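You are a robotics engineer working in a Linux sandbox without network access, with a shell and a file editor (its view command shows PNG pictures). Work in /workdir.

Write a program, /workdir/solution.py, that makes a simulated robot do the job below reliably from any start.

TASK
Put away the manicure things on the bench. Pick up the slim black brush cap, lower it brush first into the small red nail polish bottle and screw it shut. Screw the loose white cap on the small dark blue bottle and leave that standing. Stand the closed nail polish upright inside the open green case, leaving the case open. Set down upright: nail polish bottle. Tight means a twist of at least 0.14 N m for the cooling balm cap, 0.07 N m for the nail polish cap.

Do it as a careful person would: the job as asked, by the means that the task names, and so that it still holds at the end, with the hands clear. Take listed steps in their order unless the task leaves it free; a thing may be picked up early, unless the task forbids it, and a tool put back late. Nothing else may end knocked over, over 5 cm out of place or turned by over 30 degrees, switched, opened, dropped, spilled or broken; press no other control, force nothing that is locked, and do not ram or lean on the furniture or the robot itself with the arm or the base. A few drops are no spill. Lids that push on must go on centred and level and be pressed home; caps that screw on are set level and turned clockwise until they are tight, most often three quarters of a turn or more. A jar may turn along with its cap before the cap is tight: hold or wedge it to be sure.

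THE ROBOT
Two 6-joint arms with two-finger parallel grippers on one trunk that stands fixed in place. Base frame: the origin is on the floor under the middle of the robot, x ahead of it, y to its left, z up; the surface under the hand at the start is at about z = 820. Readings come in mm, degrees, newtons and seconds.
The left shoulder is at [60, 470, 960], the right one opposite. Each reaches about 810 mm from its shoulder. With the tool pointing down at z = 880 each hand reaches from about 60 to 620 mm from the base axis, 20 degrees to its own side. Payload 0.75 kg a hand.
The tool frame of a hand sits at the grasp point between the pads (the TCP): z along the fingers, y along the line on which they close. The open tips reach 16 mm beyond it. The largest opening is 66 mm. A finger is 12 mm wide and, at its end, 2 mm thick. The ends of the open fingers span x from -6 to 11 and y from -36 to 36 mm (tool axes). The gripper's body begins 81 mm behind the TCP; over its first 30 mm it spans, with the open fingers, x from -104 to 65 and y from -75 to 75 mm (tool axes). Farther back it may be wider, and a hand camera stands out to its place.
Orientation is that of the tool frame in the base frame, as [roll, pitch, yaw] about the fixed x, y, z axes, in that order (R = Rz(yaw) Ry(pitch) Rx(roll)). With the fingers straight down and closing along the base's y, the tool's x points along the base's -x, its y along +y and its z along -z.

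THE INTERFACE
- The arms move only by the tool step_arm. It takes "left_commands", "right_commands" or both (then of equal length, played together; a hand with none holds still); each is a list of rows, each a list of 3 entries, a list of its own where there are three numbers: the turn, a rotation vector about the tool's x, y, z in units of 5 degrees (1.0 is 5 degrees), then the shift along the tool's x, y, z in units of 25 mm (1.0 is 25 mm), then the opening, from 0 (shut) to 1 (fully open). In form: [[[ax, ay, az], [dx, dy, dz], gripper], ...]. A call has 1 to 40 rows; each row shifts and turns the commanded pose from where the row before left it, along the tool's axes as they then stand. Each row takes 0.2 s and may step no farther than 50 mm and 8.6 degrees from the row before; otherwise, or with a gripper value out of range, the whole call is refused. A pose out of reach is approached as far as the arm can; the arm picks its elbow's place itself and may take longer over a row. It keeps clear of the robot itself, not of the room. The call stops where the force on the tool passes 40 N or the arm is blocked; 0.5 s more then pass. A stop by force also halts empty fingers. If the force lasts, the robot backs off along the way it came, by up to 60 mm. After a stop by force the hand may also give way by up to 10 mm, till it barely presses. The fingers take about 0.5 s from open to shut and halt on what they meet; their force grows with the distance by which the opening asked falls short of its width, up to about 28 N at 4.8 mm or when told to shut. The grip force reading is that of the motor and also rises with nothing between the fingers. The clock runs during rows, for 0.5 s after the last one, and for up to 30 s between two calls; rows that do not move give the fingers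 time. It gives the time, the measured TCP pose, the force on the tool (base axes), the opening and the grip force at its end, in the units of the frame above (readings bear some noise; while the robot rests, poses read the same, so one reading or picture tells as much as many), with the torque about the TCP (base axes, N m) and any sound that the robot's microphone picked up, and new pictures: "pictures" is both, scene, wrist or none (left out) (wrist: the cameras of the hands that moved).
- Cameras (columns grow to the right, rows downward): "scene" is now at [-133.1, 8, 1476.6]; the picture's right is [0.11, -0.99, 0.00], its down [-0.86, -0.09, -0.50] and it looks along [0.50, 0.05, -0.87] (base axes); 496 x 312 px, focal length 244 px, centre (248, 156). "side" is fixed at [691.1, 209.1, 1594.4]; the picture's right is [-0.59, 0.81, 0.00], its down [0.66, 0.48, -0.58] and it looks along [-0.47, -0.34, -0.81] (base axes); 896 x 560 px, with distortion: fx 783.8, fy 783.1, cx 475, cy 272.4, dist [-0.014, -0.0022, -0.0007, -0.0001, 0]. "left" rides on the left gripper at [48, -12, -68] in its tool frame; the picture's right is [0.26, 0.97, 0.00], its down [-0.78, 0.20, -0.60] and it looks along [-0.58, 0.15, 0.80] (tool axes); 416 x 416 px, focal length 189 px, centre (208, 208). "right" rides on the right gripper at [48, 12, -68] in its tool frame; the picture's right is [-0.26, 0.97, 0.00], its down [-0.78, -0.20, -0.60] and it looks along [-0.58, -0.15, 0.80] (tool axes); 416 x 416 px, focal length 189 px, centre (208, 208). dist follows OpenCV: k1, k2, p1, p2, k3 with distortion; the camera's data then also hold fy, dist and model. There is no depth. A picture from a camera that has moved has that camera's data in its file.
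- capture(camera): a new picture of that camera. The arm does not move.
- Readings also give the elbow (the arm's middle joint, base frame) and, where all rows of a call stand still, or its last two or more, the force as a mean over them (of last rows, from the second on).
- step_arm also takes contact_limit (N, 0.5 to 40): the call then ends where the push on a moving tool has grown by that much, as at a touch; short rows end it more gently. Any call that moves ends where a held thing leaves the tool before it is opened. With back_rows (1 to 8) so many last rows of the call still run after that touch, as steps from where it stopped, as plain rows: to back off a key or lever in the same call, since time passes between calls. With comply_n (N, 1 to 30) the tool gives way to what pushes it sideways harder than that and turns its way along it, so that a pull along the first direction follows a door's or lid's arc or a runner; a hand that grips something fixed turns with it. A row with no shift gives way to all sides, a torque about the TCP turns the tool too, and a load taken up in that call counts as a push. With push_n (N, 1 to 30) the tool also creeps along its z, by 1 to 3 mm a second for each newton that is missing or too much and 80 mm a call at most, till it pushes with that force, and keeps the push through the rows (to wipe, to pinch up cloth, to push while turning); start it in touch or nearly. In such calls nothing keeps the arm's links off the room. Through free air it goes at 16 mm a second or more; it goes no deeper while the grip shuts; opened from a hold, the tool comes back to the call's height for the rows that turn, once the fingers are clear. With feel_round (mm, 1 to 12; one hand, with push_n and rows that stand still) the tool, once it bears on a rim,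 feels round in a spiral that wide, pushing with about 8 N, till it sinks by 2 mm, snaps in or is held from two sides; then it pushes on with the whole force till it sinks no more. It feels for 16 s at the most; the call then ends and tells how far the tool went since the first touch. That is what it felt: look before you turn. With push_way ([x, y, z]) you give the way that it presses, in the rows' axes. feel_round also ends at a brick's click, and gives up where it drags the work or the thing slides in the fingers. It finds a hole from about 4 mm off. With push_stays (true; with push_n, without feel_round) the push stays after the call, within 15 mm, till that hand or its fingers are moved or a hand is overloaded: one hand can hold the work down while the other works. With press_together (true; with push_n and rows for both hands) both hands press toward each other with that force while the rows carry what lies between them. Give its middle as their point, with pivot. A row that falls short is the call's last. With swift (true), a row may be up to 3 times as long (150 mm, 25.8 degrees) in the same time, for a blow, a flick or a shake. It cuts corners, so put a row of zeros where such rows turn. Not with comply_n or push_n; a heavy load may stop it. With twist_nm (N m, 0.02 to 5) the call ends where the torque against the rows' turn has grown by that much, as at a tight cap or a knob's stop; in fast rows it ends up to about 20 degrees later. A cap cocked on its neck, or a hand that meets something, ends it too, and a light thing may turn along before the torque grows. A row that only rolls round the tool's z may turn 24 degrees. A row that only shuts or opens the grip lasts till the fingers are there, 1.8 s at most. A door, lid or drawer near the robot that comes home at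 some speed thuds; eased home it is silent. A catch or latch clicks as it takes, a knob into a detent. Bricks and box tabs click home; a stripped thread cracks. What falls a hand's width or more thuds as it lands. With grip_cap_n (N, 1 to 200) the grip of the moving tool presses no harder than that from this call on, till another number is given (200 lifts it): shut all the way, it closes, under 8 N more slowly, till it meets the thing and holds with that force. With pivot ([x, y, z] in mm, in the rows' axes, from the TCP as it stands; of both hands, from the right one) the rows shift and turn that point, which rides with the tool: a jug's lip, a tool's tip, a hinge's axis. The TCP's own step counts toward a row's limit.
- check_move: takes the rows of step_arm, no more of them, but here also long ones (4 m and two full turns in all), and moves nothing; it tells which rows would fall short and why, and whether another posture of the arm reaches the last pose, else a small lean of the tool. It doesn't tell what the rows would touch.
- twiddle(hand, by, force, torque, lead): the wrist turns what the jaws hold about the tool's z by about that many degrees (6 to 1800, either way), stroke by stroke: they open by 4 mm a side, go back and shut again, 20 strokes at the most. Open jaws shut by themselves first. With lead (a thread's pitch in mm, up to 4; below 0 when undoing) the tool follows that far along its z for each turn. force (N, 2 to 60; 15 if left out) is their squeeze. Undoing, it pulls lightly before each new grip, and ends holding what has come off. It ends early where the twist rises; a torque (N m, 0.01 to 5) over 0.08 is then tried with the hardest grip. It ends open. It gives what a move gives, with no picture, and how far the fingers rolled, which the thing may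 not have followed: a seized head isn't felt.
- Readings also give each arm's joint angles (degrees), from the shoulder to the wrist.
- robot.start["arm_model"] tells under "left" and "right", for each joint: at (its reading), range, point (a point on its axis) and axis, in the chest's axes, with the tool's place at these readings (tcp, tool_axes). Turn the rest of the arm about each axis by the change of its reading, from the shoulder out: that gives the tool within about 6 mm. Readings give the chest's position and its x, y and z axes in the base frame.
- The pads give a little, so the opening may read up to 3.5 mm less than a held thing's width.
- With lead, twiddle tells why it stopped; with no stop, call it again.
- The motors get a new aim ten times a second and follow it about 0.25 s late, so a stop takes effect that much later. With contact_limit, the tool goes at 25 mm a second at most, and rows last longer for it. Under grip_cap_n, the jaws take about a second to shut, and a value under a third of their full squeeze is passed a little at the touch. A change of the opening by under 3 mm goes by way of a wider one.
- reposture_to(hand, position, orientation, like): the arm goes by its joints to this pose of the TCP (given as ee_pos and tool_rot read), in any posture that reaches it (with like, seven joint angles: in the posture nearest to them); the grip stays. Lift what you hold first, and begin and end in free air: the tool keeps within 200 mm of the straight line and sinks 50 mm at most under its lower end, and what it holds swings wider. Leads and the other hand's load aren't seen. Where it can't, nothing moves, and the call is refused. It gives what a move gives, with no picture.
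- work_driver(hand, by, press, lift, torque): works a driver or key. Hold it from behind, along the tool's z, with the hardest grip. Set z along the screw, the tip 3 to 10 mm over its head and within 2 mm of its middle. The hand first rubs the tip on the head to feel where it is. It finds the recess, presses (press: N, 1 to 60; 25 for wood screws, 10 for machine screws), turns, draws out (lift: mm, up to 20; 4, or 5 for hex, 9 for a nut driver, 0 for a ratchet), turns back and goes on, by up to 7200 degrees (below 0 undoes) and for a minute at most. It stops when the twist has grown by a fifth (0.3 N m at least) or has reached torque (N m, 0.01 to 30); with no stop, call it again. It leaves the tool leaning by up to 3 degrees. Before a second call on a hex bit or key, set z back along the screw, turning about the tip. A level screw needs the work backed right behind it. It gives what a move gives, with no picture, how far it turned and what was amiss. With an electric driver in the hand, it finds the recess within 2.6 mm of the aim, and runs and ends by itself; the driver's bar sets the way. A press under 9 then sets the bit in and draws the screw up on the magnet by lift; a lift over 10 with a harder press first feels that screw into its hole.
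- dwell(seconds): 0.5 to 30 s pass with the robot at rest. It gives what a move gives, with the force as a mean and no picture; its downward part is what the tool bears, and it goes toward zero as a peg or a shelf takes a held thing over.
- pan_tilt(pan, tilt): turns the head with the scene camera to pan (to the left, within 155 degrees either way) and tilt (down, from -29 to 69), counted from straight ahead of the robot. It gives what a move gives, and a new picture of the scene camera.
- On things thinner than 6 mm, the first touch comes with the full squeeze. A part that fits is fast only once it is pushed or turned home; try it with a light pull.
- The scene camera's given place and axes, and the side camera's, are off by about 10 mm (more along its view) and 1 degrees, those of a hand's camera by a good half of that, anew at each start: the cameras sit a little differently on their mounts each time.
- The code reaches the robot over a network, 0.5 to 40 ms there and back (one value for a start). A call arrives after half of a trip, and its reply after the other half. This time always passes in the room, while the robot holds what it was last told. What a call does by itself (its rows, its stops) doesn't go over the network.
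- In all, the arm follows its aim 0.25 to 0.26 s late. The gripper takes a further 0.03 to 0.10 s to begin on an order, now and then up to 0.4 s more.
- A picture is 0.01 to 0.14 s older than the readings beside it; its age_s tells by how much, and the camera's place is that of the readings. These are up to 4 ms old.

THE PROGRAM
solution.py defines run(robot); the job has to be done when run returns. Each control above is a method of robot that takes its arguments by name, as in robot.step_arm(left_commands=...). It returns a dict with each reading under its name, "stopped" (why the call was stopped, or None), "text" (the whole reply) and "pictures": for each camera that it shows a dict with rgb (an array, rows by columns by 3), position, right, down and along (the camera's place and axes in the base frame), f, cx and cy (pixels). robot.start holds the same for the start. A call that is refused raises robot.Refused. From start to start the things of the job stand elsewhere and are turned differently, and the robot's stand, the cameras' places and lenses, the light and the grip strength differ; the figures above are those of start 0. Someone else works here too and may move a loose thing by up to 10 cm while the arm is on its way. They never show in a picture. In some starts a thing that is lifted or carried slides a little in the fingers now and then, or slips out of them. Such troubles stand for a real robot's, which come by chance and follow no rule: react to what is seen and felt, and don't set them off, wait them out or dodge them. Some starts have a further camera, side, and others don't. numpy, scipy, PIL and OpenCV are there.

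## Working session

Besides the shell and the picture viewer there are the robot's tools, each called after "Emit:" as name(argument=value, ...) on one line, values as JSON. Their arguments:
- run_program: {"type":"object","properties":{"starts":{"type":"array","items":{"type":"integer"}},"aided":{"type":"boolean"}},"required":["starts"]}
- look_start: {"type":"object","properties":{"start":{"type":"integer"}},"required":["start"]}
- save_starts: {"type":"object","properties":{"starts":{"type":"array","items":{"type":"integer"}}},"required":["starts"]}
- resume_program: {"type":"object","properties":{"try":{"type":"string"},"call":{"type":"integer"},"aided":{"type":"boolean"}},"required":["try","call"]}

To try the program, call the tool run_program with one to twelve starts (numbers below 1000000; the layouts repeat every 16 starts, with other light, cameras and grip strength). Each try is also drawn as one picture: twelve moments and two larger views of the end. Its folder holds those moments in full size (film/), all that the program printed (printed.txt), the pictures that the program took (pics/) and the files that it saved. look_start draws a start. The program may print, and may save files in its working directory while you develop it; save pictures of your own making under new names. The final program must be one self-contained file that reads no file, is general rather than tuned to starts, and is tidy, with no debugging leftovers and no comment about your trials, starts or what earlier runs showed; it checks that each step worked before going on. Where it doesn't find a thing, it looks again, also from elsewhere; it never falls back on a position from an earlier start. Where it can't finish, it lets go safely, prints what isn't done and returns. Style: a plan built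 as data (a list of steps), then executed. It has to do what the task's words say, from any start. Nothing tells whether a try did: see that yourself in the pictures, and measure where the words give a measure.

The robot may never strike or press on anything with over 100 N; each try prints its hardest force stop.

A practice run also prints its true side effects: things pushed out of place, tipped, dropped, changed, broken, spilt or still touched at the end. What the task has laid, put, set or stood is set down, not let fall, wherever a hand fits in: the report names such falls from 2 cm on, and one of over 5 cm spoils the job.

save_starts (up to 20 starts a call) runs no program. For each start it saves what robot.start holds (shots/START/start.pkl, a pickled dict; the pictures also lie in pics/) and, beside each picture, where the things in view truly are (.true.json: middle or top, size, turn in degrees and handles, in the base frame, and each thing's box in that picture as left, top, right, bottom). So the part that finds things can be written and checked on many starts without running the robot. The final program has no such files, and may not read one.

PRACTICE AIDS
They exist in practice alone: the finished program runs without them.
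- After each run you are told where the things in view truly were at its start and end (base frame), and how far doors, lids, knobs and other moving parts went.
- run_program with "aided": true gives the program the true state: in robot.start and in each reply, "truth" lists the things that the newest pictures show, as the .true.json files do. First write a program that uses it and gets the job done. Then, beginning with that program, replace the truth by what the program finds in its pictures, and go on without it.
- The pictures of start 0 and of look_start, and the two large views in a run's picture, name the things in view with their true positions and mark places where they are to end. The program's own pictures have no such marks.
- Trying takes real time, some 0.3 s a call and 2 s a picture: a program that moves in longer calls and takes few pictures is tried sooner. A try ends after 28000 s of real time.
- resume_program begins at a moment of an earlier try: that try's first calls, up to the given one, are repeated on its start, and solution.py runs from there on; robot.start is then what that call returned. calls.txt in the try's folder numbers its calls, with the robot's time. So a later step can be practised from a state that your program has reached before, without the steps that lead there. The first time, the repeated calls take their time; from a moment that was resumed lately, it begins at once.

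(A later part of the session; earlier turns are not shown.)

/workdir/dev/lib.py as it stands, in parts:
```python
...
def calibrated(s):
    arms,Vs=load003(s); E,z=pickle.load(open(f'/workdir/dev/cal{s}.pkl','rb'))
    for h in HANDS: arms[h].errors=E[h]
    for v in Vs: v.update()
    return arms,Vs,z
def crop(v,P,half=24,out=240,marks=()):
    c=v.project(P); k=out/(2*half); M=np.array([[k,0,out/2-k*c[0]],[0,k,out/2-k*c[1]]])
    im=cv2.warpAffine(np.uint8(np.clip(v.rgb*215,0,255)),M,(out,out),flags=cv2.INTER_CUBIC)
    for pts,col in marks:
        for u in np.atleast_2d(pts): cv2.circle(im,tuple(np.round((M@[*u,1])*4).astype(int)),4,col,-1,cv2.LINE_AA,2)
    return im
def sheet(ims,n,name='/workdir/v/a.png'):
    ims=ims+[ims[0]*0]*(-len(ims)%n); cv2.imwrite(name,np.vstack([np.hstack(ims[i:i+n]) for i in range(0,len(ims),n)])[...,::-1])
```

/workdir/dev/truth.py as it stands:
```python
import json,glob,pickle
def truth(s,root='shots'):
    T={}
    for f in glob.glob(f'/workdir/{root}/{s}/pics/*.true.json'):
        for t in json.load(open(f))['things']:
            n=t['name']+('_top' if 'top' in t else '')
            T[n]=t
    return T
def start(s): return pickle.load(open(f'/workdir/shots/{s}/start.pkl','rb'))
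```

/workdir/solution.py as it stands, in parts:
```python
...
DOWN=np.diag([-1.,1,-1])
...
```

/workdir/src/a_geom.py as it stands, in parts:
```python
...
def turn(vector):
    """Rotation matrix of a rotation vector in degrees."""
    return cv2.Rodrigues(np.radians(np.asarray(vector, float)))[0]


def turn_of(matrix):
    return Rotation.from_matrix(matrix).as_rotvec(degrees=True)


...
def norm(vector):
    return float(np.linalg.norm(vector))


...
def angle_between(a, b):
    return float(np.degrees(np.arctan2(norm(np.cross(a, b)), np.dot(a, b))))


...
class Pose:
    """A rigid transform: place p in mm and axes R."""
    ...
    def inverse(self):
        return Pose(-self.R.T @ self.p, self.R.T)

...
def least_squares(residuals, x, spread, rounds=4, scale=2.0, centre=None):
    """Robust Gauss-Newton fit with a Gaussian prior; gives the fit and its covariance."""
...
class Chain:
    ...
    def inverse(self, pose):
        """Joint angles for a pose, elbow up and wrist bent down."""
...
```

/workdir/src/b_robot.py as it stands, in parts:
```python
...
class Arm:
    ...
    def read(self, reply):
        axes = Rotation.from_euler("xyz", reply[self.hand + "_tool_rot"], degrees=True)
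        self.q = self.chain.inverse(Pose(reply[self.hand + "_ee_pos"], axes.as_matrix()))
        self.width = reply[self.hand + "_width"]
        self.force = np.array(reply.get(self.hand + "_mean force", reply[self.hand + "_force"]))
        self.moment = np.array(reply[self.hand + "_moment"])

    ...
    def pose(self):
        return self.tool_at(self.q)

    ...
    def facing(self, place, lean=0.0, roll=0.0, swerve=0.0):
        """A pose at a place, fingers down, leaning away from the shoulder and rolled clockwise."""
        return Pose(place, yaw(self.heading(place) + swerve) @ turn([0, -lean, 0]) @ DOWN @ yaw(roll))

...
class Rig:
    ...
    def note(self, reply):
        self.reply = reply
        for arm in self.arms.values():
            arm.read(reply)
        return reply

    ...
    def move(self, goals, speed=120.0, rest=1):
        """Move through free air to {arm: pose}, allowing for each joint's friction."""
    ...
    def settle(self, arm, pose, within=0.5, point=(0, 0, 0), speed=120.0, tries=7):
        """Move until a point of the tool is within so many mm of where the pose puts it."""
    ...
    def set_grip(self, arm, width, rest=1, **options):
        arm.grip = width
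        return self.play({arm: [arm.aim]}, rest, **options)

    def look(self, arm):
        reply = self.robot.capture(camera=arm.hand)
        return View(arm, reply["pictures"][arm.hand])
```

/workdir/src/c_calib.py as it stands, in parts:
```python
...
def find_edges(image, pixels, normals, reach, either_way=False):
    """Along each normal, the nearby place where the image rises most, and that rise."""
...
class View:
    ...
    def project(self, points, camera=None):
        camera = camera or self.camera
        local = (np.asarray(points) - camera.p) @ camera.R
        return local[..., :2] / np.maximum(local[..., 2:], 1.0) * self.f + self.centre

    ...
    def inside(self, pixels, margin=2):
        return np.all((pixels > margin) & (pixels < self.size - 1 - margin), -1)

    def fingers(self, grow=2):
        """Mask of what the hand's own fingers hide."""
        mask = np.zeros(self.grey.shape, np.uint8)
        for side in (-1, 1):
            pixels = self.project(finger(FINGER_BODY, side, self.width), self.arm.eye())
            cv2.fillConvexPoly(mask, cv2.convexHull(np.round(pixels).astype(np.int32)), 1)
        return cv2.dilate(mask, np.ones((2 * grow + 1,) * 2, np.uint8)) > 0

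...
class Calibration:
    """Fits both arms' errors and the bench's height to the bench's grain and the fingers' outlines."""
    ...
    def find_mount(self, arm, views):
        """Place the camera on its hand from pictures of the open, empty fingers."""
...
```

View /workdir/v/a.png

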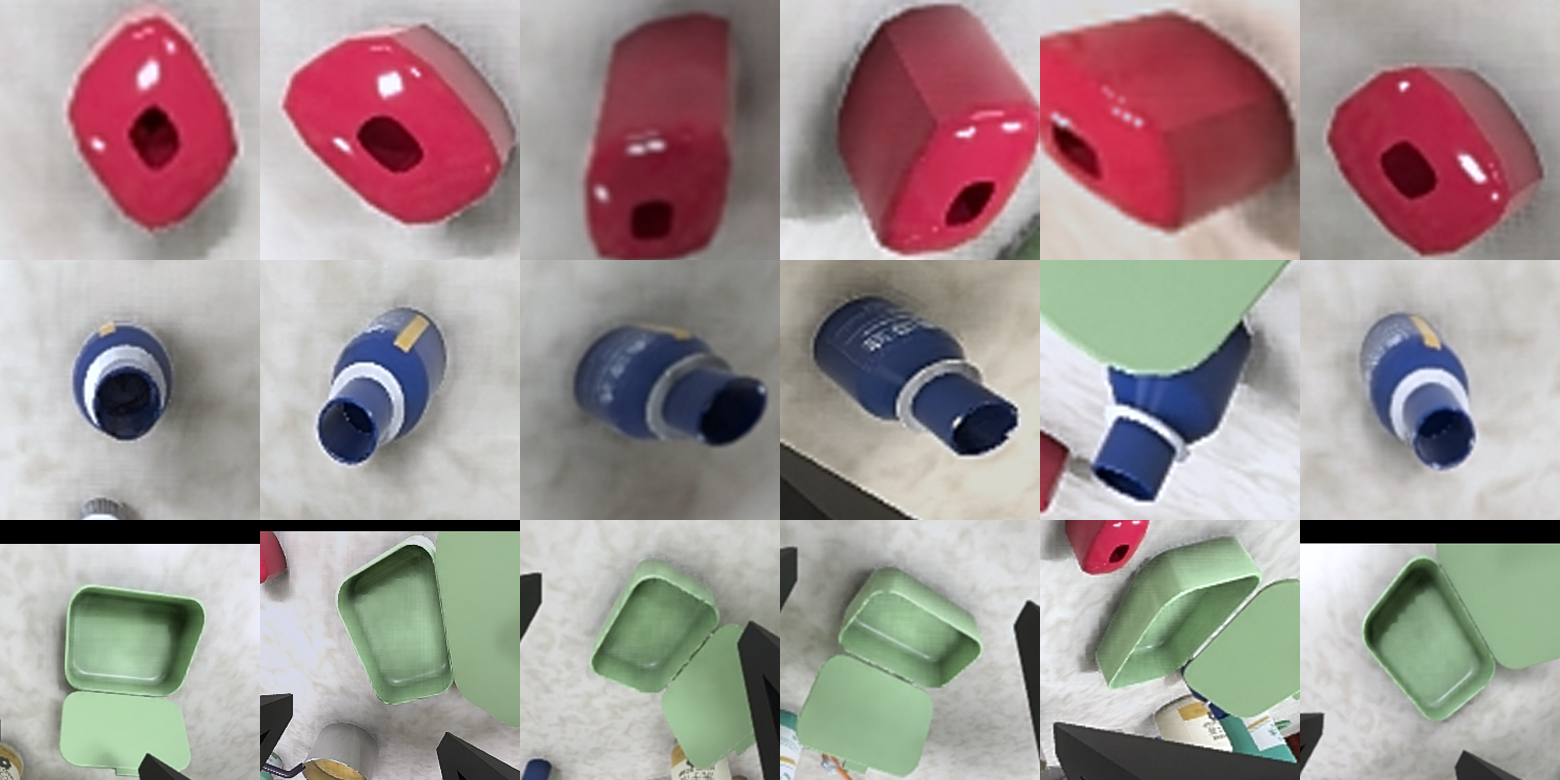

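```bash
cd /workdir; cat > src/d_shapes.py <<'E'


# -------------------------------------------------------- shapes of the things

def ring(radius, z, n=40):
    a = np.arange(n) * 2 * np.pi / n
    return np.c_[radius * np.cos(a), radius * np.sin(a), np.full(n, z)]


def lathe(*profile):
    return np.vstack([ring(radius, z) for radius, z in profile])


def cushion(a, b, bulge, z, scale=1.0):
    """A rectangle with half sides a and b whose sides bulge outward."""
    t = np.linspace(-1, 1, 9)[:-1]
    half = np.r_[np.c_[a - bulge * t * t, (b - bulge) * t], np.c_[-(a - bulge) * t, b - bulge * t * t]]
    return np.c_[scale * np.r_[half, -half], np.full(32, z)]


def rounded(a, b, radius, z):
    """A rectangle with half sides a and b and round corners."""
    arc = ring(radius, z, 32)
    return arc + np.sign(arc[(np.arange(32) // 8) * 8 + 4]) * [a - radius, b - radius, 0]


class Shape:
    """A thing's form, standing on z = 0: convex parts, rims seen from above and its colour cue.

    A cue is a mix of the colour channels that is lower inside the outline than outside.
    """

    def __init__(self, height, parts, cue, rims=(), weakest=0.12, either_way=False):
        self.height, self.parts, self.cue, self.rims = height, parts, np.array(cue), rims
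        self.weakest, self.either_way = weakest, either_way
        self.points = np.vstack(parts)


def outline(shape, pose, view):
    """Points along what the view sees of a shape's outline: (points, pixels, normals, cue) for each kind."""
    hulls = []
    for part in shape.parts:
        pixels = view.project(pose(part))
        order = cv2.convexHull(np.float32(pixels), returnPoints=False).ravel()
        hulls.append((part[order], pixels[order]))
    local_eye = pose.inverse()(view.camera.p)
    loops = [(hull, shape.cue, k) for k, hull in enumerate(hulls)]
    for rim, cue in shape.rims:
        if local_eye[2] > rim[0, 2] + 10:
            pixels = view.project(pose(rim))
            order = cv2.convexHull(np.float32(pixels), returnPoints=False).ravel()
            loops.append(((rim[order], pixels[order]), np.array(cue), None))
    hidden, result = view.fingers(), []
    for (corners, pixels), cue, k in loops:
        steps = np.roll(pixels, -1, 0) - pixels
        ends = np.r_[0, np.cumsum(np.linalg.norm(steps, axis=1))]
        at = np.linspace(0, ends[-1], int(np.clip(ends[-1] / 2, 12, 90)), endpoint=False) + 0.1
        i = np.searchsorted(ends, at) - 1
        part = ((at - ends[i]) / (ends[i + 1] - ends[i]))[:, None]
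        points = corners[i] + part * (np.roll(corners, -1, 0)[i] - corners[i])
        normals = steps[i][:, ::-1] * [1, -1] / (ends[i + 1] - ends[i])[:, None]
        spots = view.project(pose(points))
        keep = view.inside(spots, 4)
        keep[keep] = ~hidden[tuple(np.round(spots[keep]).astype(int).T[::-1])]
        for j, (_, other) in enumerate(hulls):
            if k is not None and j != k:
                keep &= [cv2.pointPolygonTest(np.float32(other), tuple(map(float, s)), True) < -1.5
                         for s in spots]
        result.append((points[keep], spots[keep], normals[keep], cue))
    return result


def edges_of(shape, pose, view, reach):
    """The picture's edges along an outline, and how many points were tried."""
    found, tried = [], 0
    for points, spots, normals, cue in outline(shape, pose, view):
        if len(points):
            edge, rise = find_edges(view.rgb @ cue, spots, normals, reach, shape.either_way)
            good = rise > shape.weakest
            found.append((points[good], edge[good], normals[good]))
            tried += len(points)
    return [np.vstack(column) for column in zip(*found)] if found else None, tried


def fit_shape(shape, views, place, spread, reaches=(6, 3, 2), start=None):
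    """Fit a shape to its outline in some views; place(x, view) gives its pose for parameters x.

    Gives the parameters and the share of the outline that the pictures bear out.
    """
    x = np.zeros(len(spread)) if start is None else np.array(start, float)
    share = 0.0
    for reach in reaches:
        edges = [(view,) + edges_of(shape, place(x, view), view, reach) for view in views]
        tried = sum(count for _, _, count in edges)
        edges = [(view, *edge) for view, edge, _ in edges if edge is not None]
        if sum(len(edge[1]) for edge in edges) < 8:
            return x, 0.0

        def misfit(x):
            return np.concatenate([np.sum((view.project(place(x, view)(points)) - found) * normals, 1)
                                   for view, points, found, normals in edges]) / 0.6

        x, _ = least_squares(misfit, x, spread, 3, scale=reach / 2, centre=np.zeros(len(spread)))
        share = np.sum(abs(misfit(x)) < 1.6) / tried
    return x, share
E
cat > dev/a9.py <<'E'
exec(open('/workdir/dev/lib.py').read())
D={s:calibrated(s) for s in (0,6,10,12,14)}
def red(p): return Shape(35,[np.vstack([cushion(p[0],p[1],p[2],0,p[6]),cushion(p[0],p[1],p[2],2),cushion(p[0],p[1],p[2],p[3]),cushion(p[0],p[1],p[2],p[3]+2,p[7]),cushion(p[0],p[1],p[2],p[5],p[4])])],[-1,1,0],[(cushion(p[0],p[1],p[2],p[5],p[4]),[1,0,0])])
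def blue(p): return Shape(68,[lathe((p[6],0),(p[0],2),(p[0],p[1]),(p[2],p[1]+5),(11.5,p[3])),lathe((p[4],52),(p[4],p[5]))],[1,0,-1],weakest=.07)
def black(p): return Shape(60,[lathe((p[0],p[1]),(p[0],p[2]-1.5),(p[3],p[2]))],[.33,.33,.33])
def white(p): return Shape(18,[lathe((p[0],0),(p[0],p[1]))],[.33,.33,.33],[(ring(p[2],p[1]),[.33,.33,.33])],weakest=.05,either_way=True)
def case(p):
    lid=Pose([0,p[4],p[5]],turn([-p[6],0,0]))
    return Shape(36,[np.vstack([rounded(p[0],p[1],p[2],0),rounded(p[0],p[1],p[2],p[3])]),lid(np.vstack([rounded(p[0],p[1],p[2],z) for z in(p[7],p[8])])+[0,-p[4],0])],[.5,-1,.5],weakest=.05)
S={'nail polish bottle':(red,[14.5,13.5,2.5,28,.27,35,.95,.9]),'cooling balm bottle':(blue,[16,38,14.5,48,8.5,68,15]),'nail polish cap':(black,[7.4,30,60,6.5]),'cooling balm cap':(white,[11.5,18,11.3]),'travel soap case':(case,[50,34,12,36,34,38,120,-1,1])}
ims=[]
for n,(mk,p) in S.items():
    p=np.array(p,float); p0=p.copy(); G=[]
    for s,(arms,Vs,z) in D.items():
        t=truth(s)[n]; P=np.r_[t['centre'][:2],z]
        vs=[v for v in Vs if v.inside(v.project(P+[0,0,20]),25) and norm(v.camera.p-P)<330 and (P-v.camera.p)@v.camera.R[:,2]>0 and (v.width>60)]
        G.append([vs,P,t['yaw'],np.zeros(3)])
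    for it in range(5):
        sh=mk(p); E=[]; shs=[]
        for g in G:
            vs,P,yw,x=g; place=lambda x,v:Pose(P+[x[0],x[1],0],yaw(yw+x[2]))
            g[3],share=fit_shape(sh,vs,place,[10,10,10 if mk in(red,case) else .01],(7,4,3,2) if it==0 else (2,),x); shs.append(share)
        def res(p):
            sh=mk(p); r=[]
            for (vs,P,yw,x),ee in zip(G,E):
                for v,e in zip(vs,ee):
                    po=Pose(P+[x[0],x[1],0],yaw(yw+x[2]))
                    for kind,(found,normals) in e:
                        pts=(sh.parts+[a for a,b in sh.rims])[kind]
                        r.append((v.project(po(pts))@normals.T).max(0)-(found*normals).sum(1))
            return np.concatenate(r)/.6
        for vs,P,yw,x in G:
            ee=[]
            for v in vs:
                e=[]
                for k,(pts,sp,nr,cue) in enumerate(outline(sh,Pose(P+[x[0],x[1],0],yaw(yw+x[2])),v)):
                    if len(pts): f,rise=find_edges(v.rgb@cue,sp,nr,3 if it<2 else 2,sh.either_way); g=rise>sh.weakest; e.append((k,(f[g],nr[g])))
                ee.append(e)
            E.append(ee)
        p,_=least_squares(res,p,np.where(p0<1,.1,2)*np.where(p0<=0,10,1),2,1.,centre=p0)
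    print(n,p,'share',np.array(shs),'med',np.median(abs(res(p)))*.6,'\n  ',np.array([g[3] for g in G]).round(1).tolist())
    for vs,P,yw,x in G:
        v=min(vs,key=lambda v:abs(angle_between(v.camera.p-P,UP)-35)+norm(v.camera.p-P)/10); po=Pose(P+[x[0],x[1],0],yaw(yw+x[2])); c=P+[0,0,sh.height*.6]
        ims.append(crop(v,c,(100 if mk is case else 40 if mk is blue else 26)*189/((c-v.camera.p)@v.camera.R[:,2]),260,[(o[1],(255,255,0)) for o in outline(mk(p),po,v) if len(o[1])]))
sheet(ims,5)
E
time python3 dev/a9.py
```

```text
nail polish bottle [13.03 13.13  2.36 31.38  0.3  35.94  0.91  0.86] share [0.87 0.77 0.86 0.87 0.89] med 0.27838457426661023 
   [[-0.9, -3.6, -1.1], [-1.2, 2.1, 0.1], [-2.2, 2.0, 1.5], [3.9, 0.3, 0.3], [-0.7, 5.0, 0.9]]
cooling balm bottle [15.12 35.35 13.82 47.12  8.42 68.54 15.  ] share [0.56 0.66 0.69 0.57 0.72] med 0.49404863604138427 
   [[0.5, -3.2, 0.0], [-1.1, 1.7, -0.0], [-2.8, 1.7, 0.0], [3.4, 0.5, -0.0], [-2.9, 5.3, 0.0]]
nail polish cap [ 7.24 28.28 59.46  6.17] share [1.   0.99 0.99 1.   0.92] med 0.20577204045488884 
   [[-1.7, -3.2, 0.0], [-1.3, 2.2, 0.0], [-2.4, 1.8, 0.0], [3.9, -0.4, 0.0], [-0.3, 5.3, 0.0]]
cooling balm cap [11.42 17.3  11.51] share [0.77 0.89 0.85 0.9  0.94] med 0.21708967565295725 
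   [[0.3, -2.1, -0.0], [-1.3, 1.9, 0.0], [-2.7, 1.5, 0.0], [3.2, 0.2, -0.0], [-1.6, 4.1, 0.0]]
travel soap case [ 49.69  34.04  16.78  35.71  33.75  37.71 120.02  -1.29   2.29] share [0.66 0.77 0.76 0.83 0.65] med 0.32552160744947406 
   [[2.5, -2.5, -0.7], [-1.0, 1.9, 0.3], [-2.8, 2.3, -0.4], [2.6, 1.0, 0.2], [-1.9, 5.4, 0.6]]
real	0m16.607s
user	0m16.054s
sys	0m0.700s
```

View /workdir/v/a.png

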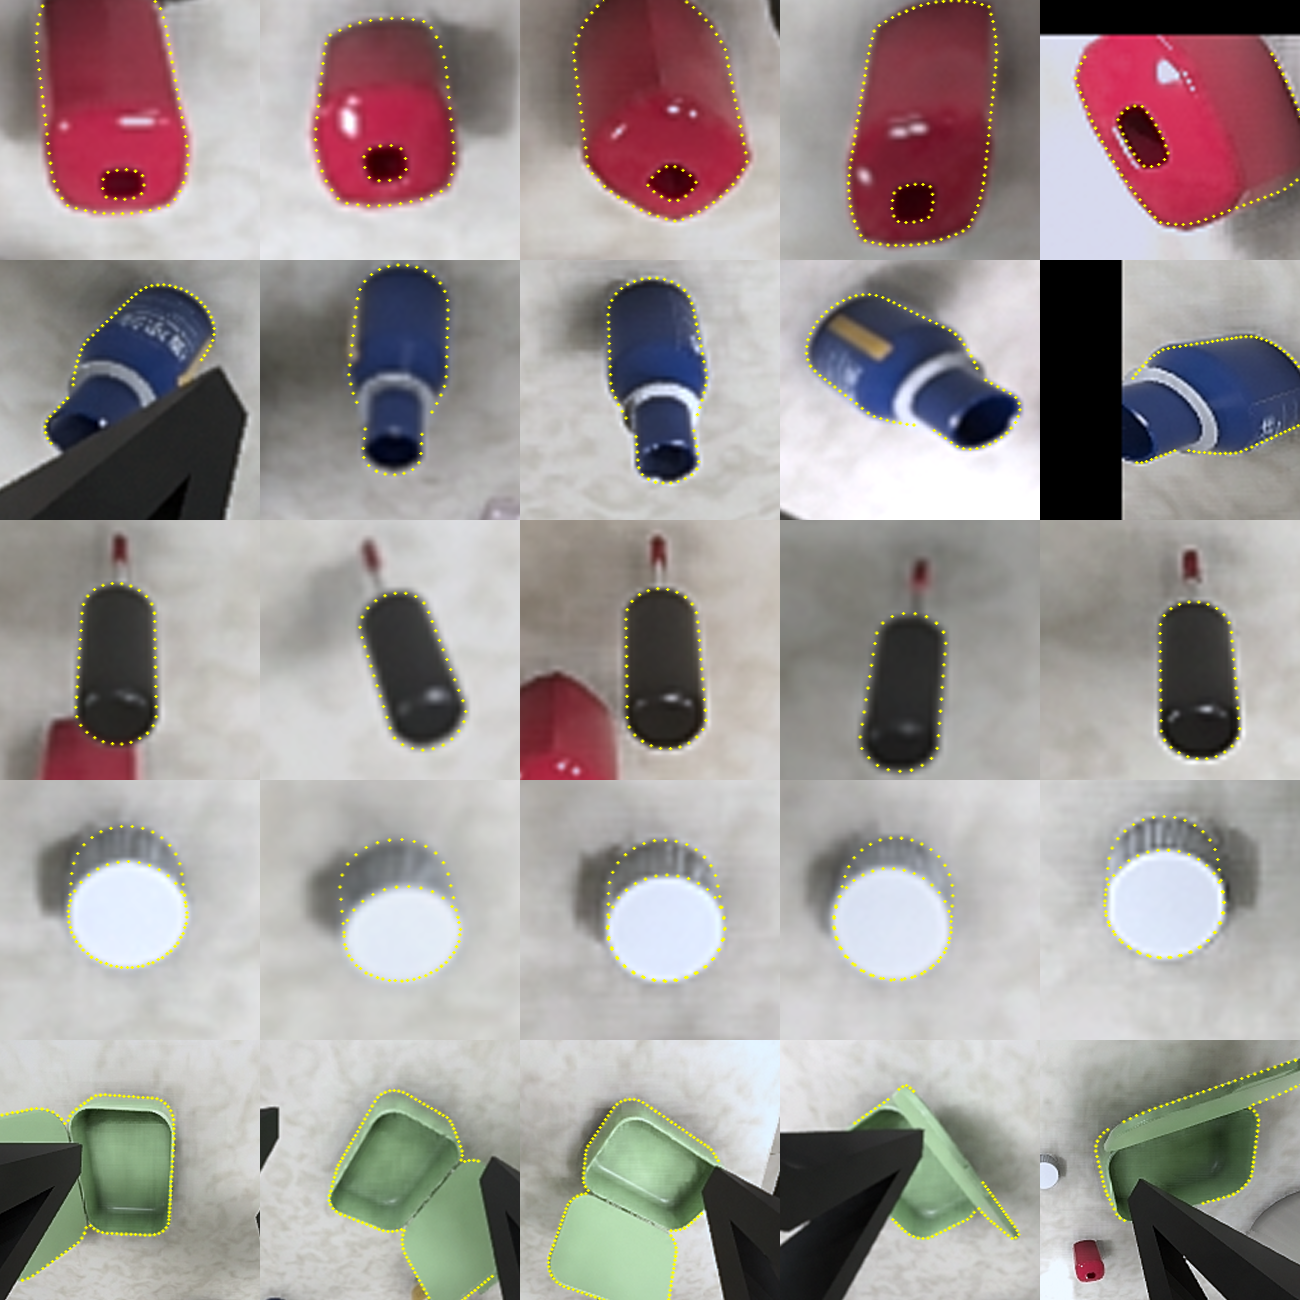

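```bash
cd /workdir
cat >> src/d_shapes.py <<'E'


def case_lid(opening=120.0):
    plate = np.vstack([rounded(49.7, 34, 17, z) for z in (-1.3, 2.3)]) - [0, 34, 0]
    return Pose([0, 34, 37.7], turn([-opening, 0, 0]))(plate)


GREY = [1 / 3] * 3
POLISH = Shape(35.0, [np.vstack([cushion(13.1, 13.1, 2.4, z, scale) for z, scale in
                                 [(0, 0.92), (2, 1), (31, 1), (33, 0.86), (35.5, 0.3)]])],
               cue=[-1, 1, 0], rims=[(cushion(13.1, 13.1, 2.4, 35.5, 0.3), [1, 0, 0])])
BRUSH = Shape(60.0, [lathe((7.3, 28.3), (7.3, 58.2), (6.2, 59.7))], cue=GREY)
BALM = Shape(68.0, [lathe((15, 0), (15.6, 2), (15.6, 36), (14, 41), (11.5, 47)), lathe((8.4, 52), (8.4, 68.3))],
             cue=[1, 0, -0.3])
WHITE = Shape(17.5, [lathe((11.45, 0), (11.45, 17.4))], cue=GREY, rims=[(ring(11.45, 17.4), GREY)],
              weakest=0.05, either_way=True)
CASE = Shape(36.0, [np.vstack([rounded(49.7, 34, 17, z) for z in (0, 35.7)]), case_lid()],
             cue=[0.5, -1, 0.5], weakest=0.05)
E
cat > dev/x.py <<'E'
# experiment harness
import os
class X:
    def __init__(s,robot,state=None):
        s.robot=robot; s.pics=[]; s.n=0; s.log=[]
        if state:
            d=pickle.load(open(state,'rb')); s.rig=Rig.__new__(Rig); s.rig.robot=robot; s.rig.arms=d['arms']; s.z=d['z']; s.T=d['T']; s.rig.note(robot.start)
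        else:
            s.rig=Rig(robot); s.T={}; s.survey()
        s.L,s.R=s.rig.arms['left'],s.rig.arms['right']
    def survey(s):
        rig=s.rig; L,R=rig.arms['left'],rig.arms['right']; F=turn([0,-20,0])@DOWN; V=[]; W=[]
        for x,yr,yl in [(310,-320,70),(310,-200,200),(310,-70,330),(410,-90,330),(410,-300,90)]:
            rig.move({R:Pose([x,yr,1030],F),L:Pose([x,yl,1030],F)},170,2); V+=[rig.look(a) for a in(L,R)]
        for roll,g in [(-100,66),(0,45),(100,66)]:
            L.grip=R.grip=g
            rig.move({a:a.facing([350,200*a.side,980],0,-a.side*roll) for a in(L,R)},170,2); W+=[rig.look(a) for a in(L,R)]
        C=Calibration(rig.arms)
        for a in(L,R): C.find_mount(a,[v for v in W if v.arm is a])
        C.add(V+W,(28,4)); s.z=C.z; s.V=V+W; print('cal',C.error,C.z)
        for n,sh in [('nail polish bottle',POLISH),('cooling balm bottle',BALM),('nail polish cap',BRUSH),('cooling balm cap',WHITE),('travel soap case',CASE)]:
            t=[t for t in s.robot.start['truth'] if t['name']==n and 'centre' in t][0]
            s.T[n]=Pose(np.r_[t['centre'][:2],s.z],yaw(t['yaw'])); s.refit(n,sh,[v for v in s.V if norm(v.camera.p-s.T[n].p)<340],(8,4,2))
    def refit(s,n,sh,vs,reaches=(4,2),zs=.01):
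        P=s.T[n]; place=lambda x,v:Pose(P.p+[x[0],x[1],x[3]],P.R@yaw(x[2]))
        x,share=fit_shape(sh,vs,place,[10,10,10 if sh in(POLISH,CASE) else .01,zs],reaches); s.T[n]=place(x,None); print('fit',n,x,'%.2f'%share)
    def save(s,name): pickle.dump(dict(arms=s.rig.arms,z=s.z,T=s.T),open(name,'wb')); print('STATE',name,'t',s.rig.reply.get('clock'))
    def show(s,a,tag=''):
        r=s.rig.reply; p=a.pose
        print(tag,'t%.1f'%r['clock'],'p',(p.p-[0,0,s.z]).round(1),'tilt',np.degrees(p.R[:2,2]).round(1),'q6 %.1f lag6 %.2f'%(a.q[5],a.aim[5]-a.q[5]),'F',a.force.round(0),'Mz %.2f'%a.moment[2],'w',a.width,r[a.hand+'_grasp_force'],r['stopped'] or '',[l for l in r['text'].split('\n') if 'sound' in l.lower() or 'heard' in l.lower()] or '')
    def truth(s,*names):
        print('   truth',[(t['name'][-10:],t['centre'],t['yaw'],t['tilt'])+tuple((k,t[k]) for k in t if k not in('name','centre','yaw','tilt','size','foot_top_z','box')) for t in s.rig.reply.get('truth',[]) if t['name'] in names and 'centre' in t])
    def snap(s,a,P,half=45):
        v=s.rig.look(a); d=(np.array(P)-v.camera.p)@v.camera.R[:,2]; im=crop(v,P,half*189/d,260)[::-1,::-1].copy()
        cv2.putText(im,str(len(s.pics)),(3,14),0,.5,(255,0,255),1); s.pics.append(im); s.log.append(v); return v
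    def done(s,n=6):
        if s.pics: sheet(s.pics,n,'sheet.png'); sheet(s.pics,n)
        pickle.dump(s.log,open('views.pkl','wb'))
E
cat > dev/mk.sh <<'E'
#!/bin/bash
# build an experiment
cd /workdir; (cat src/*.py; sed '/^for _f in/d' dev/lib.py; cat dev/x.py $1; echo; echo 'import __main__
for _k in ("Arm","Chain","Pose","View"): globals()[_k].__module__="__main__"; setattr(__main__,_k,globals()[_k])') > solution.py
E
chmod +x dev/mk.sh
cat > dev/e3.py <<'E'
def run(robot):
    x=X(robot); rig,L,R=x.rig,x.L,x.R; B='nail polish cap'; P='nail polish bottle'
    try:
        x.save('/workdir/dev/s0_cal.pkl')
        b=x.T[B].p; r=x.T[P].p; vs=[]
        rig.move({L:L.facing([330,-10,990],40)}); rig.move({L:L.facing([345,-60,925],40,swerve=10)})
        for roll in(-60,30):
            print('settle',rig.settle(R,R.facing(b+[0,0,100],0,roll))); vs.append(x.snap(R,b+[0,0,40]))
        x.refit(B,BRUSH,vs,zs=2); x.refit(P,POLISH,vs,zs=2); b=x.T[B].p; r=x.T[P].p
        R.grip=34
        for dz in(80,52):
            g=R.facing(b+[0,0,dz],0,-40)
            for i in range(4): rig.move({R:g},60); print('  it',(R.pose.p-g.p).round(1),turn_of(R.pose.R@g.R.T).round(1))
            x.snap(R,b+[0,0,40])
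        x.snap(L,b+[0,0,40])
        rig.set_grip(R,19); x.show(R,'near')
        rig.set_grip(R,0,3); x.show(R,'shut'); x.snap(R,b+[0,0,30]); x.snap(L,b+[0,0,40]); x.truth(B)
        rig.settle(R,R.facing(b+[0,0,102],0,-40),speed=60); x.show(R,'lift'); x.snap(R,b+[0,0,80]); x.snap(L,b+[0,0,90]); x.truth(B)
        for dz in(50,39):
            print('settle',rig.settle(R,R.facing(r+[0,0,52+dz],0,-40),.4,(0,0,52),60)); x.show(R,'over'); x.snap(R,r+[0,0,35],30); x.snap(L,r+[0,0,50]); x.truth(B,P)
        x.save('/workdir/dev/s0_over.pkl')
    finally: x.done()
E
dev/mk.sh dev/e3.py
```

```text
(no output)
```

Emit:
run_program(starts=[0], aided=true)

```text
start 0: the program ran to its end; ended at 85 s after 81 calls; force stops 0; side effects: bench polish/cap is still touched; picture: runs/004_start0/film.png
truly, at the start (base frame, mm): nail polish bottle middle [462.0, -185.0, 837.0], turned -163.0 degrees; cooling balm bottle middle [430.0, -12.0, 854.0], turned -52.0 degrees; travel soap case top [339.0, 160.0, 823.0], turned 179.0 degrees; travel soap case lid middle [338.0, 108.0, 887.0], turned to 120.0 degrees (shut 0.0, open 140.0); travel soap case middle [339.0, 160.0, 838.0], turned 179.0 degrees; cooling balm cap middle [340.0, 0.0, 829.0], turned -90.0 degrees; hand soap pump middle [554.0, 250.0, 975.0], slid to -0.0 (shut 0.0, open 12.0); nail polish cap middle [400.0, -200.0, 850.0], turned -90.0 degrees; hand soap bottle middle [565.0, 250.0, 886.0], turned -90.0 degrees; mouthwash cap middle [555.0, 370.0, 982.0], turned -90.0 degrees; mouthwash bottle middle [555.0, 370.0, 904.0], turned -90.0 degrees; lipstick cap middle [540.0, -270.0, 871.0], turned -90.0 degrees; wax pot middle [590.0, -72.0, 864.0], turned -110.0 degrees; nail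 tip stand middle [640.0, 155.0, 833.0], turned -90.0 degrees; makeup sponge middle [555.0, -200.0, 834.0]; lipstick middle [540.0, -270.0, 853.0], turned -90.0 degrees
truly, at the end (base frame, mm): nail polish bottle middle [464.0, -86.0, 837.0], turned -162.0 degrees; cooling balm bottle middle [430.0, -12.0, 854.0], turned -52.0 degrees; travel soap case top [339.0, 160.0, 823.0], turned 179.0 degrees; nail polish cap middle [462.0, -186.0, 888.0], turned -93.0 degrees; cooling balm cap middle [340.0, 0.0, 829.0], turned -90.0 degrees; lipstick cap middle [540.0, -270.0, 871.0], turned -90.0 degrees; makeup sponge middle [555.0, -200.0, 834.0]; lipstick middle [540.0, -270.0, 853.0], turned -90.0 degrees; travel soap case lid middle [338.0, 108.0, 887.0], turned to 120.0 degrees (shut 0.0, open 140.0); wax pot middle [590.0, -72.0, 864.0], turned -110.0 degrees; face cream lid middle [680.0, -220.0, 866.0], turned -90.0 degrees; face cream jar middle [680.0, -220.0, 844.0], turned -90.0 degrees; travel soap case middle [339.0, 160.0, 838.0], turned 179.0 degrees; towel tongs middle [522.0, -455.0, 828.0], turned -90.0 degrees; wax warmer dial middle [718.0, -45.0, 857.0], turned to 0.0 degrees (shut 0.0, open 180.0); straightener arm middle [718.0, -345.0, 872.0], turned to -9.0 degrees (shut -9.0, open 0.0)
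truly, parts that move: travel soap case lid turns from 0 (shut) to 140 (open) degrees: 120 at the start, 120 to 120 on the way, 120 at the end; hand soap pump slides from 0 (shut) to 12 (open) mm: -0 at the start, -0 to -0 on the way, -0 at the end; sprung arm of the tongs turns from 0 (shut) to 12 (open) degrees: 12 at the start, 12 to 12 on the way, 12 at the end; right bench drawer slides from 0 (shut) to 400 (open) mm: 0 at the start, 0 to 0 on the way, 0 at the end; toothbrush key slides from 0 (shut) to 3 (open) mm: -0 at the start, -0 to -0 on the way, -0 at the end; middle bench drawer slides from 0 (shut) to 400 (open) mm: 0 at the start, 0 to 0 on the way, 0 at the end; wax warmer dial turns from 0 (shut) to 180 (open) degrees: 0 at the start, 0 to 0 on the way, 0 at the end; straightener arm turns from -9 (shut) to 0 (open) degrees: -9 at the start, -9 to -9 on the way, -9 at the end
cal 0.15657004460146595 822.1469362295439
fit nail polish bottle [-1.08 -3.67 -1.53  0.  ] 0.89
fit cooling balm bottle [-0.13 -3.52 -0.   -0.  ] 0.84
fit nail polish cap [-1.82 -3.28  0.   -0.  ] 1.00
fit cooling balm cap [-0.04 -2.63  0.   -0.  ] 0.77
fit travel soap case [ 2.59 -2.98 -0.5  -0.  ] 0.76
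STATE /workdir/dev/s0_cal.pkl t 24.0
settle 0.44847706614115584
settle 1.7724979826233622
fit nail polish cap [ 0.32  0.2   0.   -1.01] 0.99
fit nail polish bottle [-0.09 -0.03 -1.01  0.32] 0.85
  it [ 2.2 -1.   0.3] [-0.2 -0.1  0.3]
  it [ 0.3  0.1 -1.4] [-0.2 -0.  -0.1]
  it [-0.1  0.4 -1.4] [-0.1  0.1 -0.1]
  it [-0.9 -0.5 -2.3] [-0.2  0.3  0. ]
  it [-0.2 -0.6  0.8] [-0.  -0.1  0. ]
  it [-0.4  1.1  0.4] [ 0.3  0.1 -0.2]
  it [-0.5 -0.8 -0.9] [-0.1  0.1  0. ]
  it [1.1 0.5 1.6] [-0.  -0.1  0. ]
near t64.1 p [ 399.7 -202.4   52.8] tilt [ 0.1 -0. ] q6 -39.8 lag6 -0.06 F [-2. -2. -2.] Mz -0.01 w 19.1 0.0  
shut t65.6 p [ 399.8 -202.3   53. ] tilt [ 0.1 -0. ] q6 -39.8 lag6 -0.06 F [-0. -0. -1.] Mz -0.02 w 14.1 27.9  
   truth [('polish cap', [401.0, -200.0, 850.0], -90.0, 1)]
lift t72.9 p [ 398.2 -202.9  101.7] tilt [0.1 0.2] q6 -39.9 lag6 0.06 F [7. 5. 4.] Mz -0.01 w 14.1 27.7  
   truth [('polish cap', [400.0, -201.0, 899.0], -90.0, 1)]
settle 2.4036265161679244
over t80.3 p [ 460.  -189.1  104.5] tilt [-0.1 -0.1] q6 -39.9 lag6 0.01 F [-7. -5.  1.] Mz -0.02 w 14.1 28.0  
   truth [('ish bottle', [464.0, -86.0, 837.0], -162.0, 0), ('polish cap', [461.0, -186.0, 901.0], -93.0, 1)]
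settle 0.32694239710123474
over t85.0 p [ 460.8 -188.5   91.3] tilt [0.  0.1] q6 -39.9 lag6 0.02 F [-2. -0. -0.] Mz 0.00 w 14.1 28.1  
   truth [('ish bottle', [464.0, -86.0, 837.0], -162.0, 0), ('polish cap', [462.0, -186.0, 888.0], -93.0, 1)]
STATE /workdir/dev/s0_over.pkl t 85.0
```

```bash
cd /workdir; ls; wc -l src/*.py dev/*.py
```

```text
dev
pics
runs
shots
solution.py
src
start0
v
  142 src/a_geom.py
  157 src/b_robot.py
  233 src/c_calib.py
  123 src/d_shapes.py
   13 dev/a1.py
   25 dev/a2.py
   75 dev/a3.py
   39 dev/a4.py
   39 dev/a5.py
   17 dev/a6.py
   12 dev/a7.py
   16 dev/a8.py
   45 dev/a9.py
   84 dev/ba.py
   58 dev/base.py
   25 dev/e1.py
   18 dev/e2.py
   22 dev/e3.py
   25 dev/lib.py
    9 dev/truth.py
   38 dev/x.py
 1215 total
```

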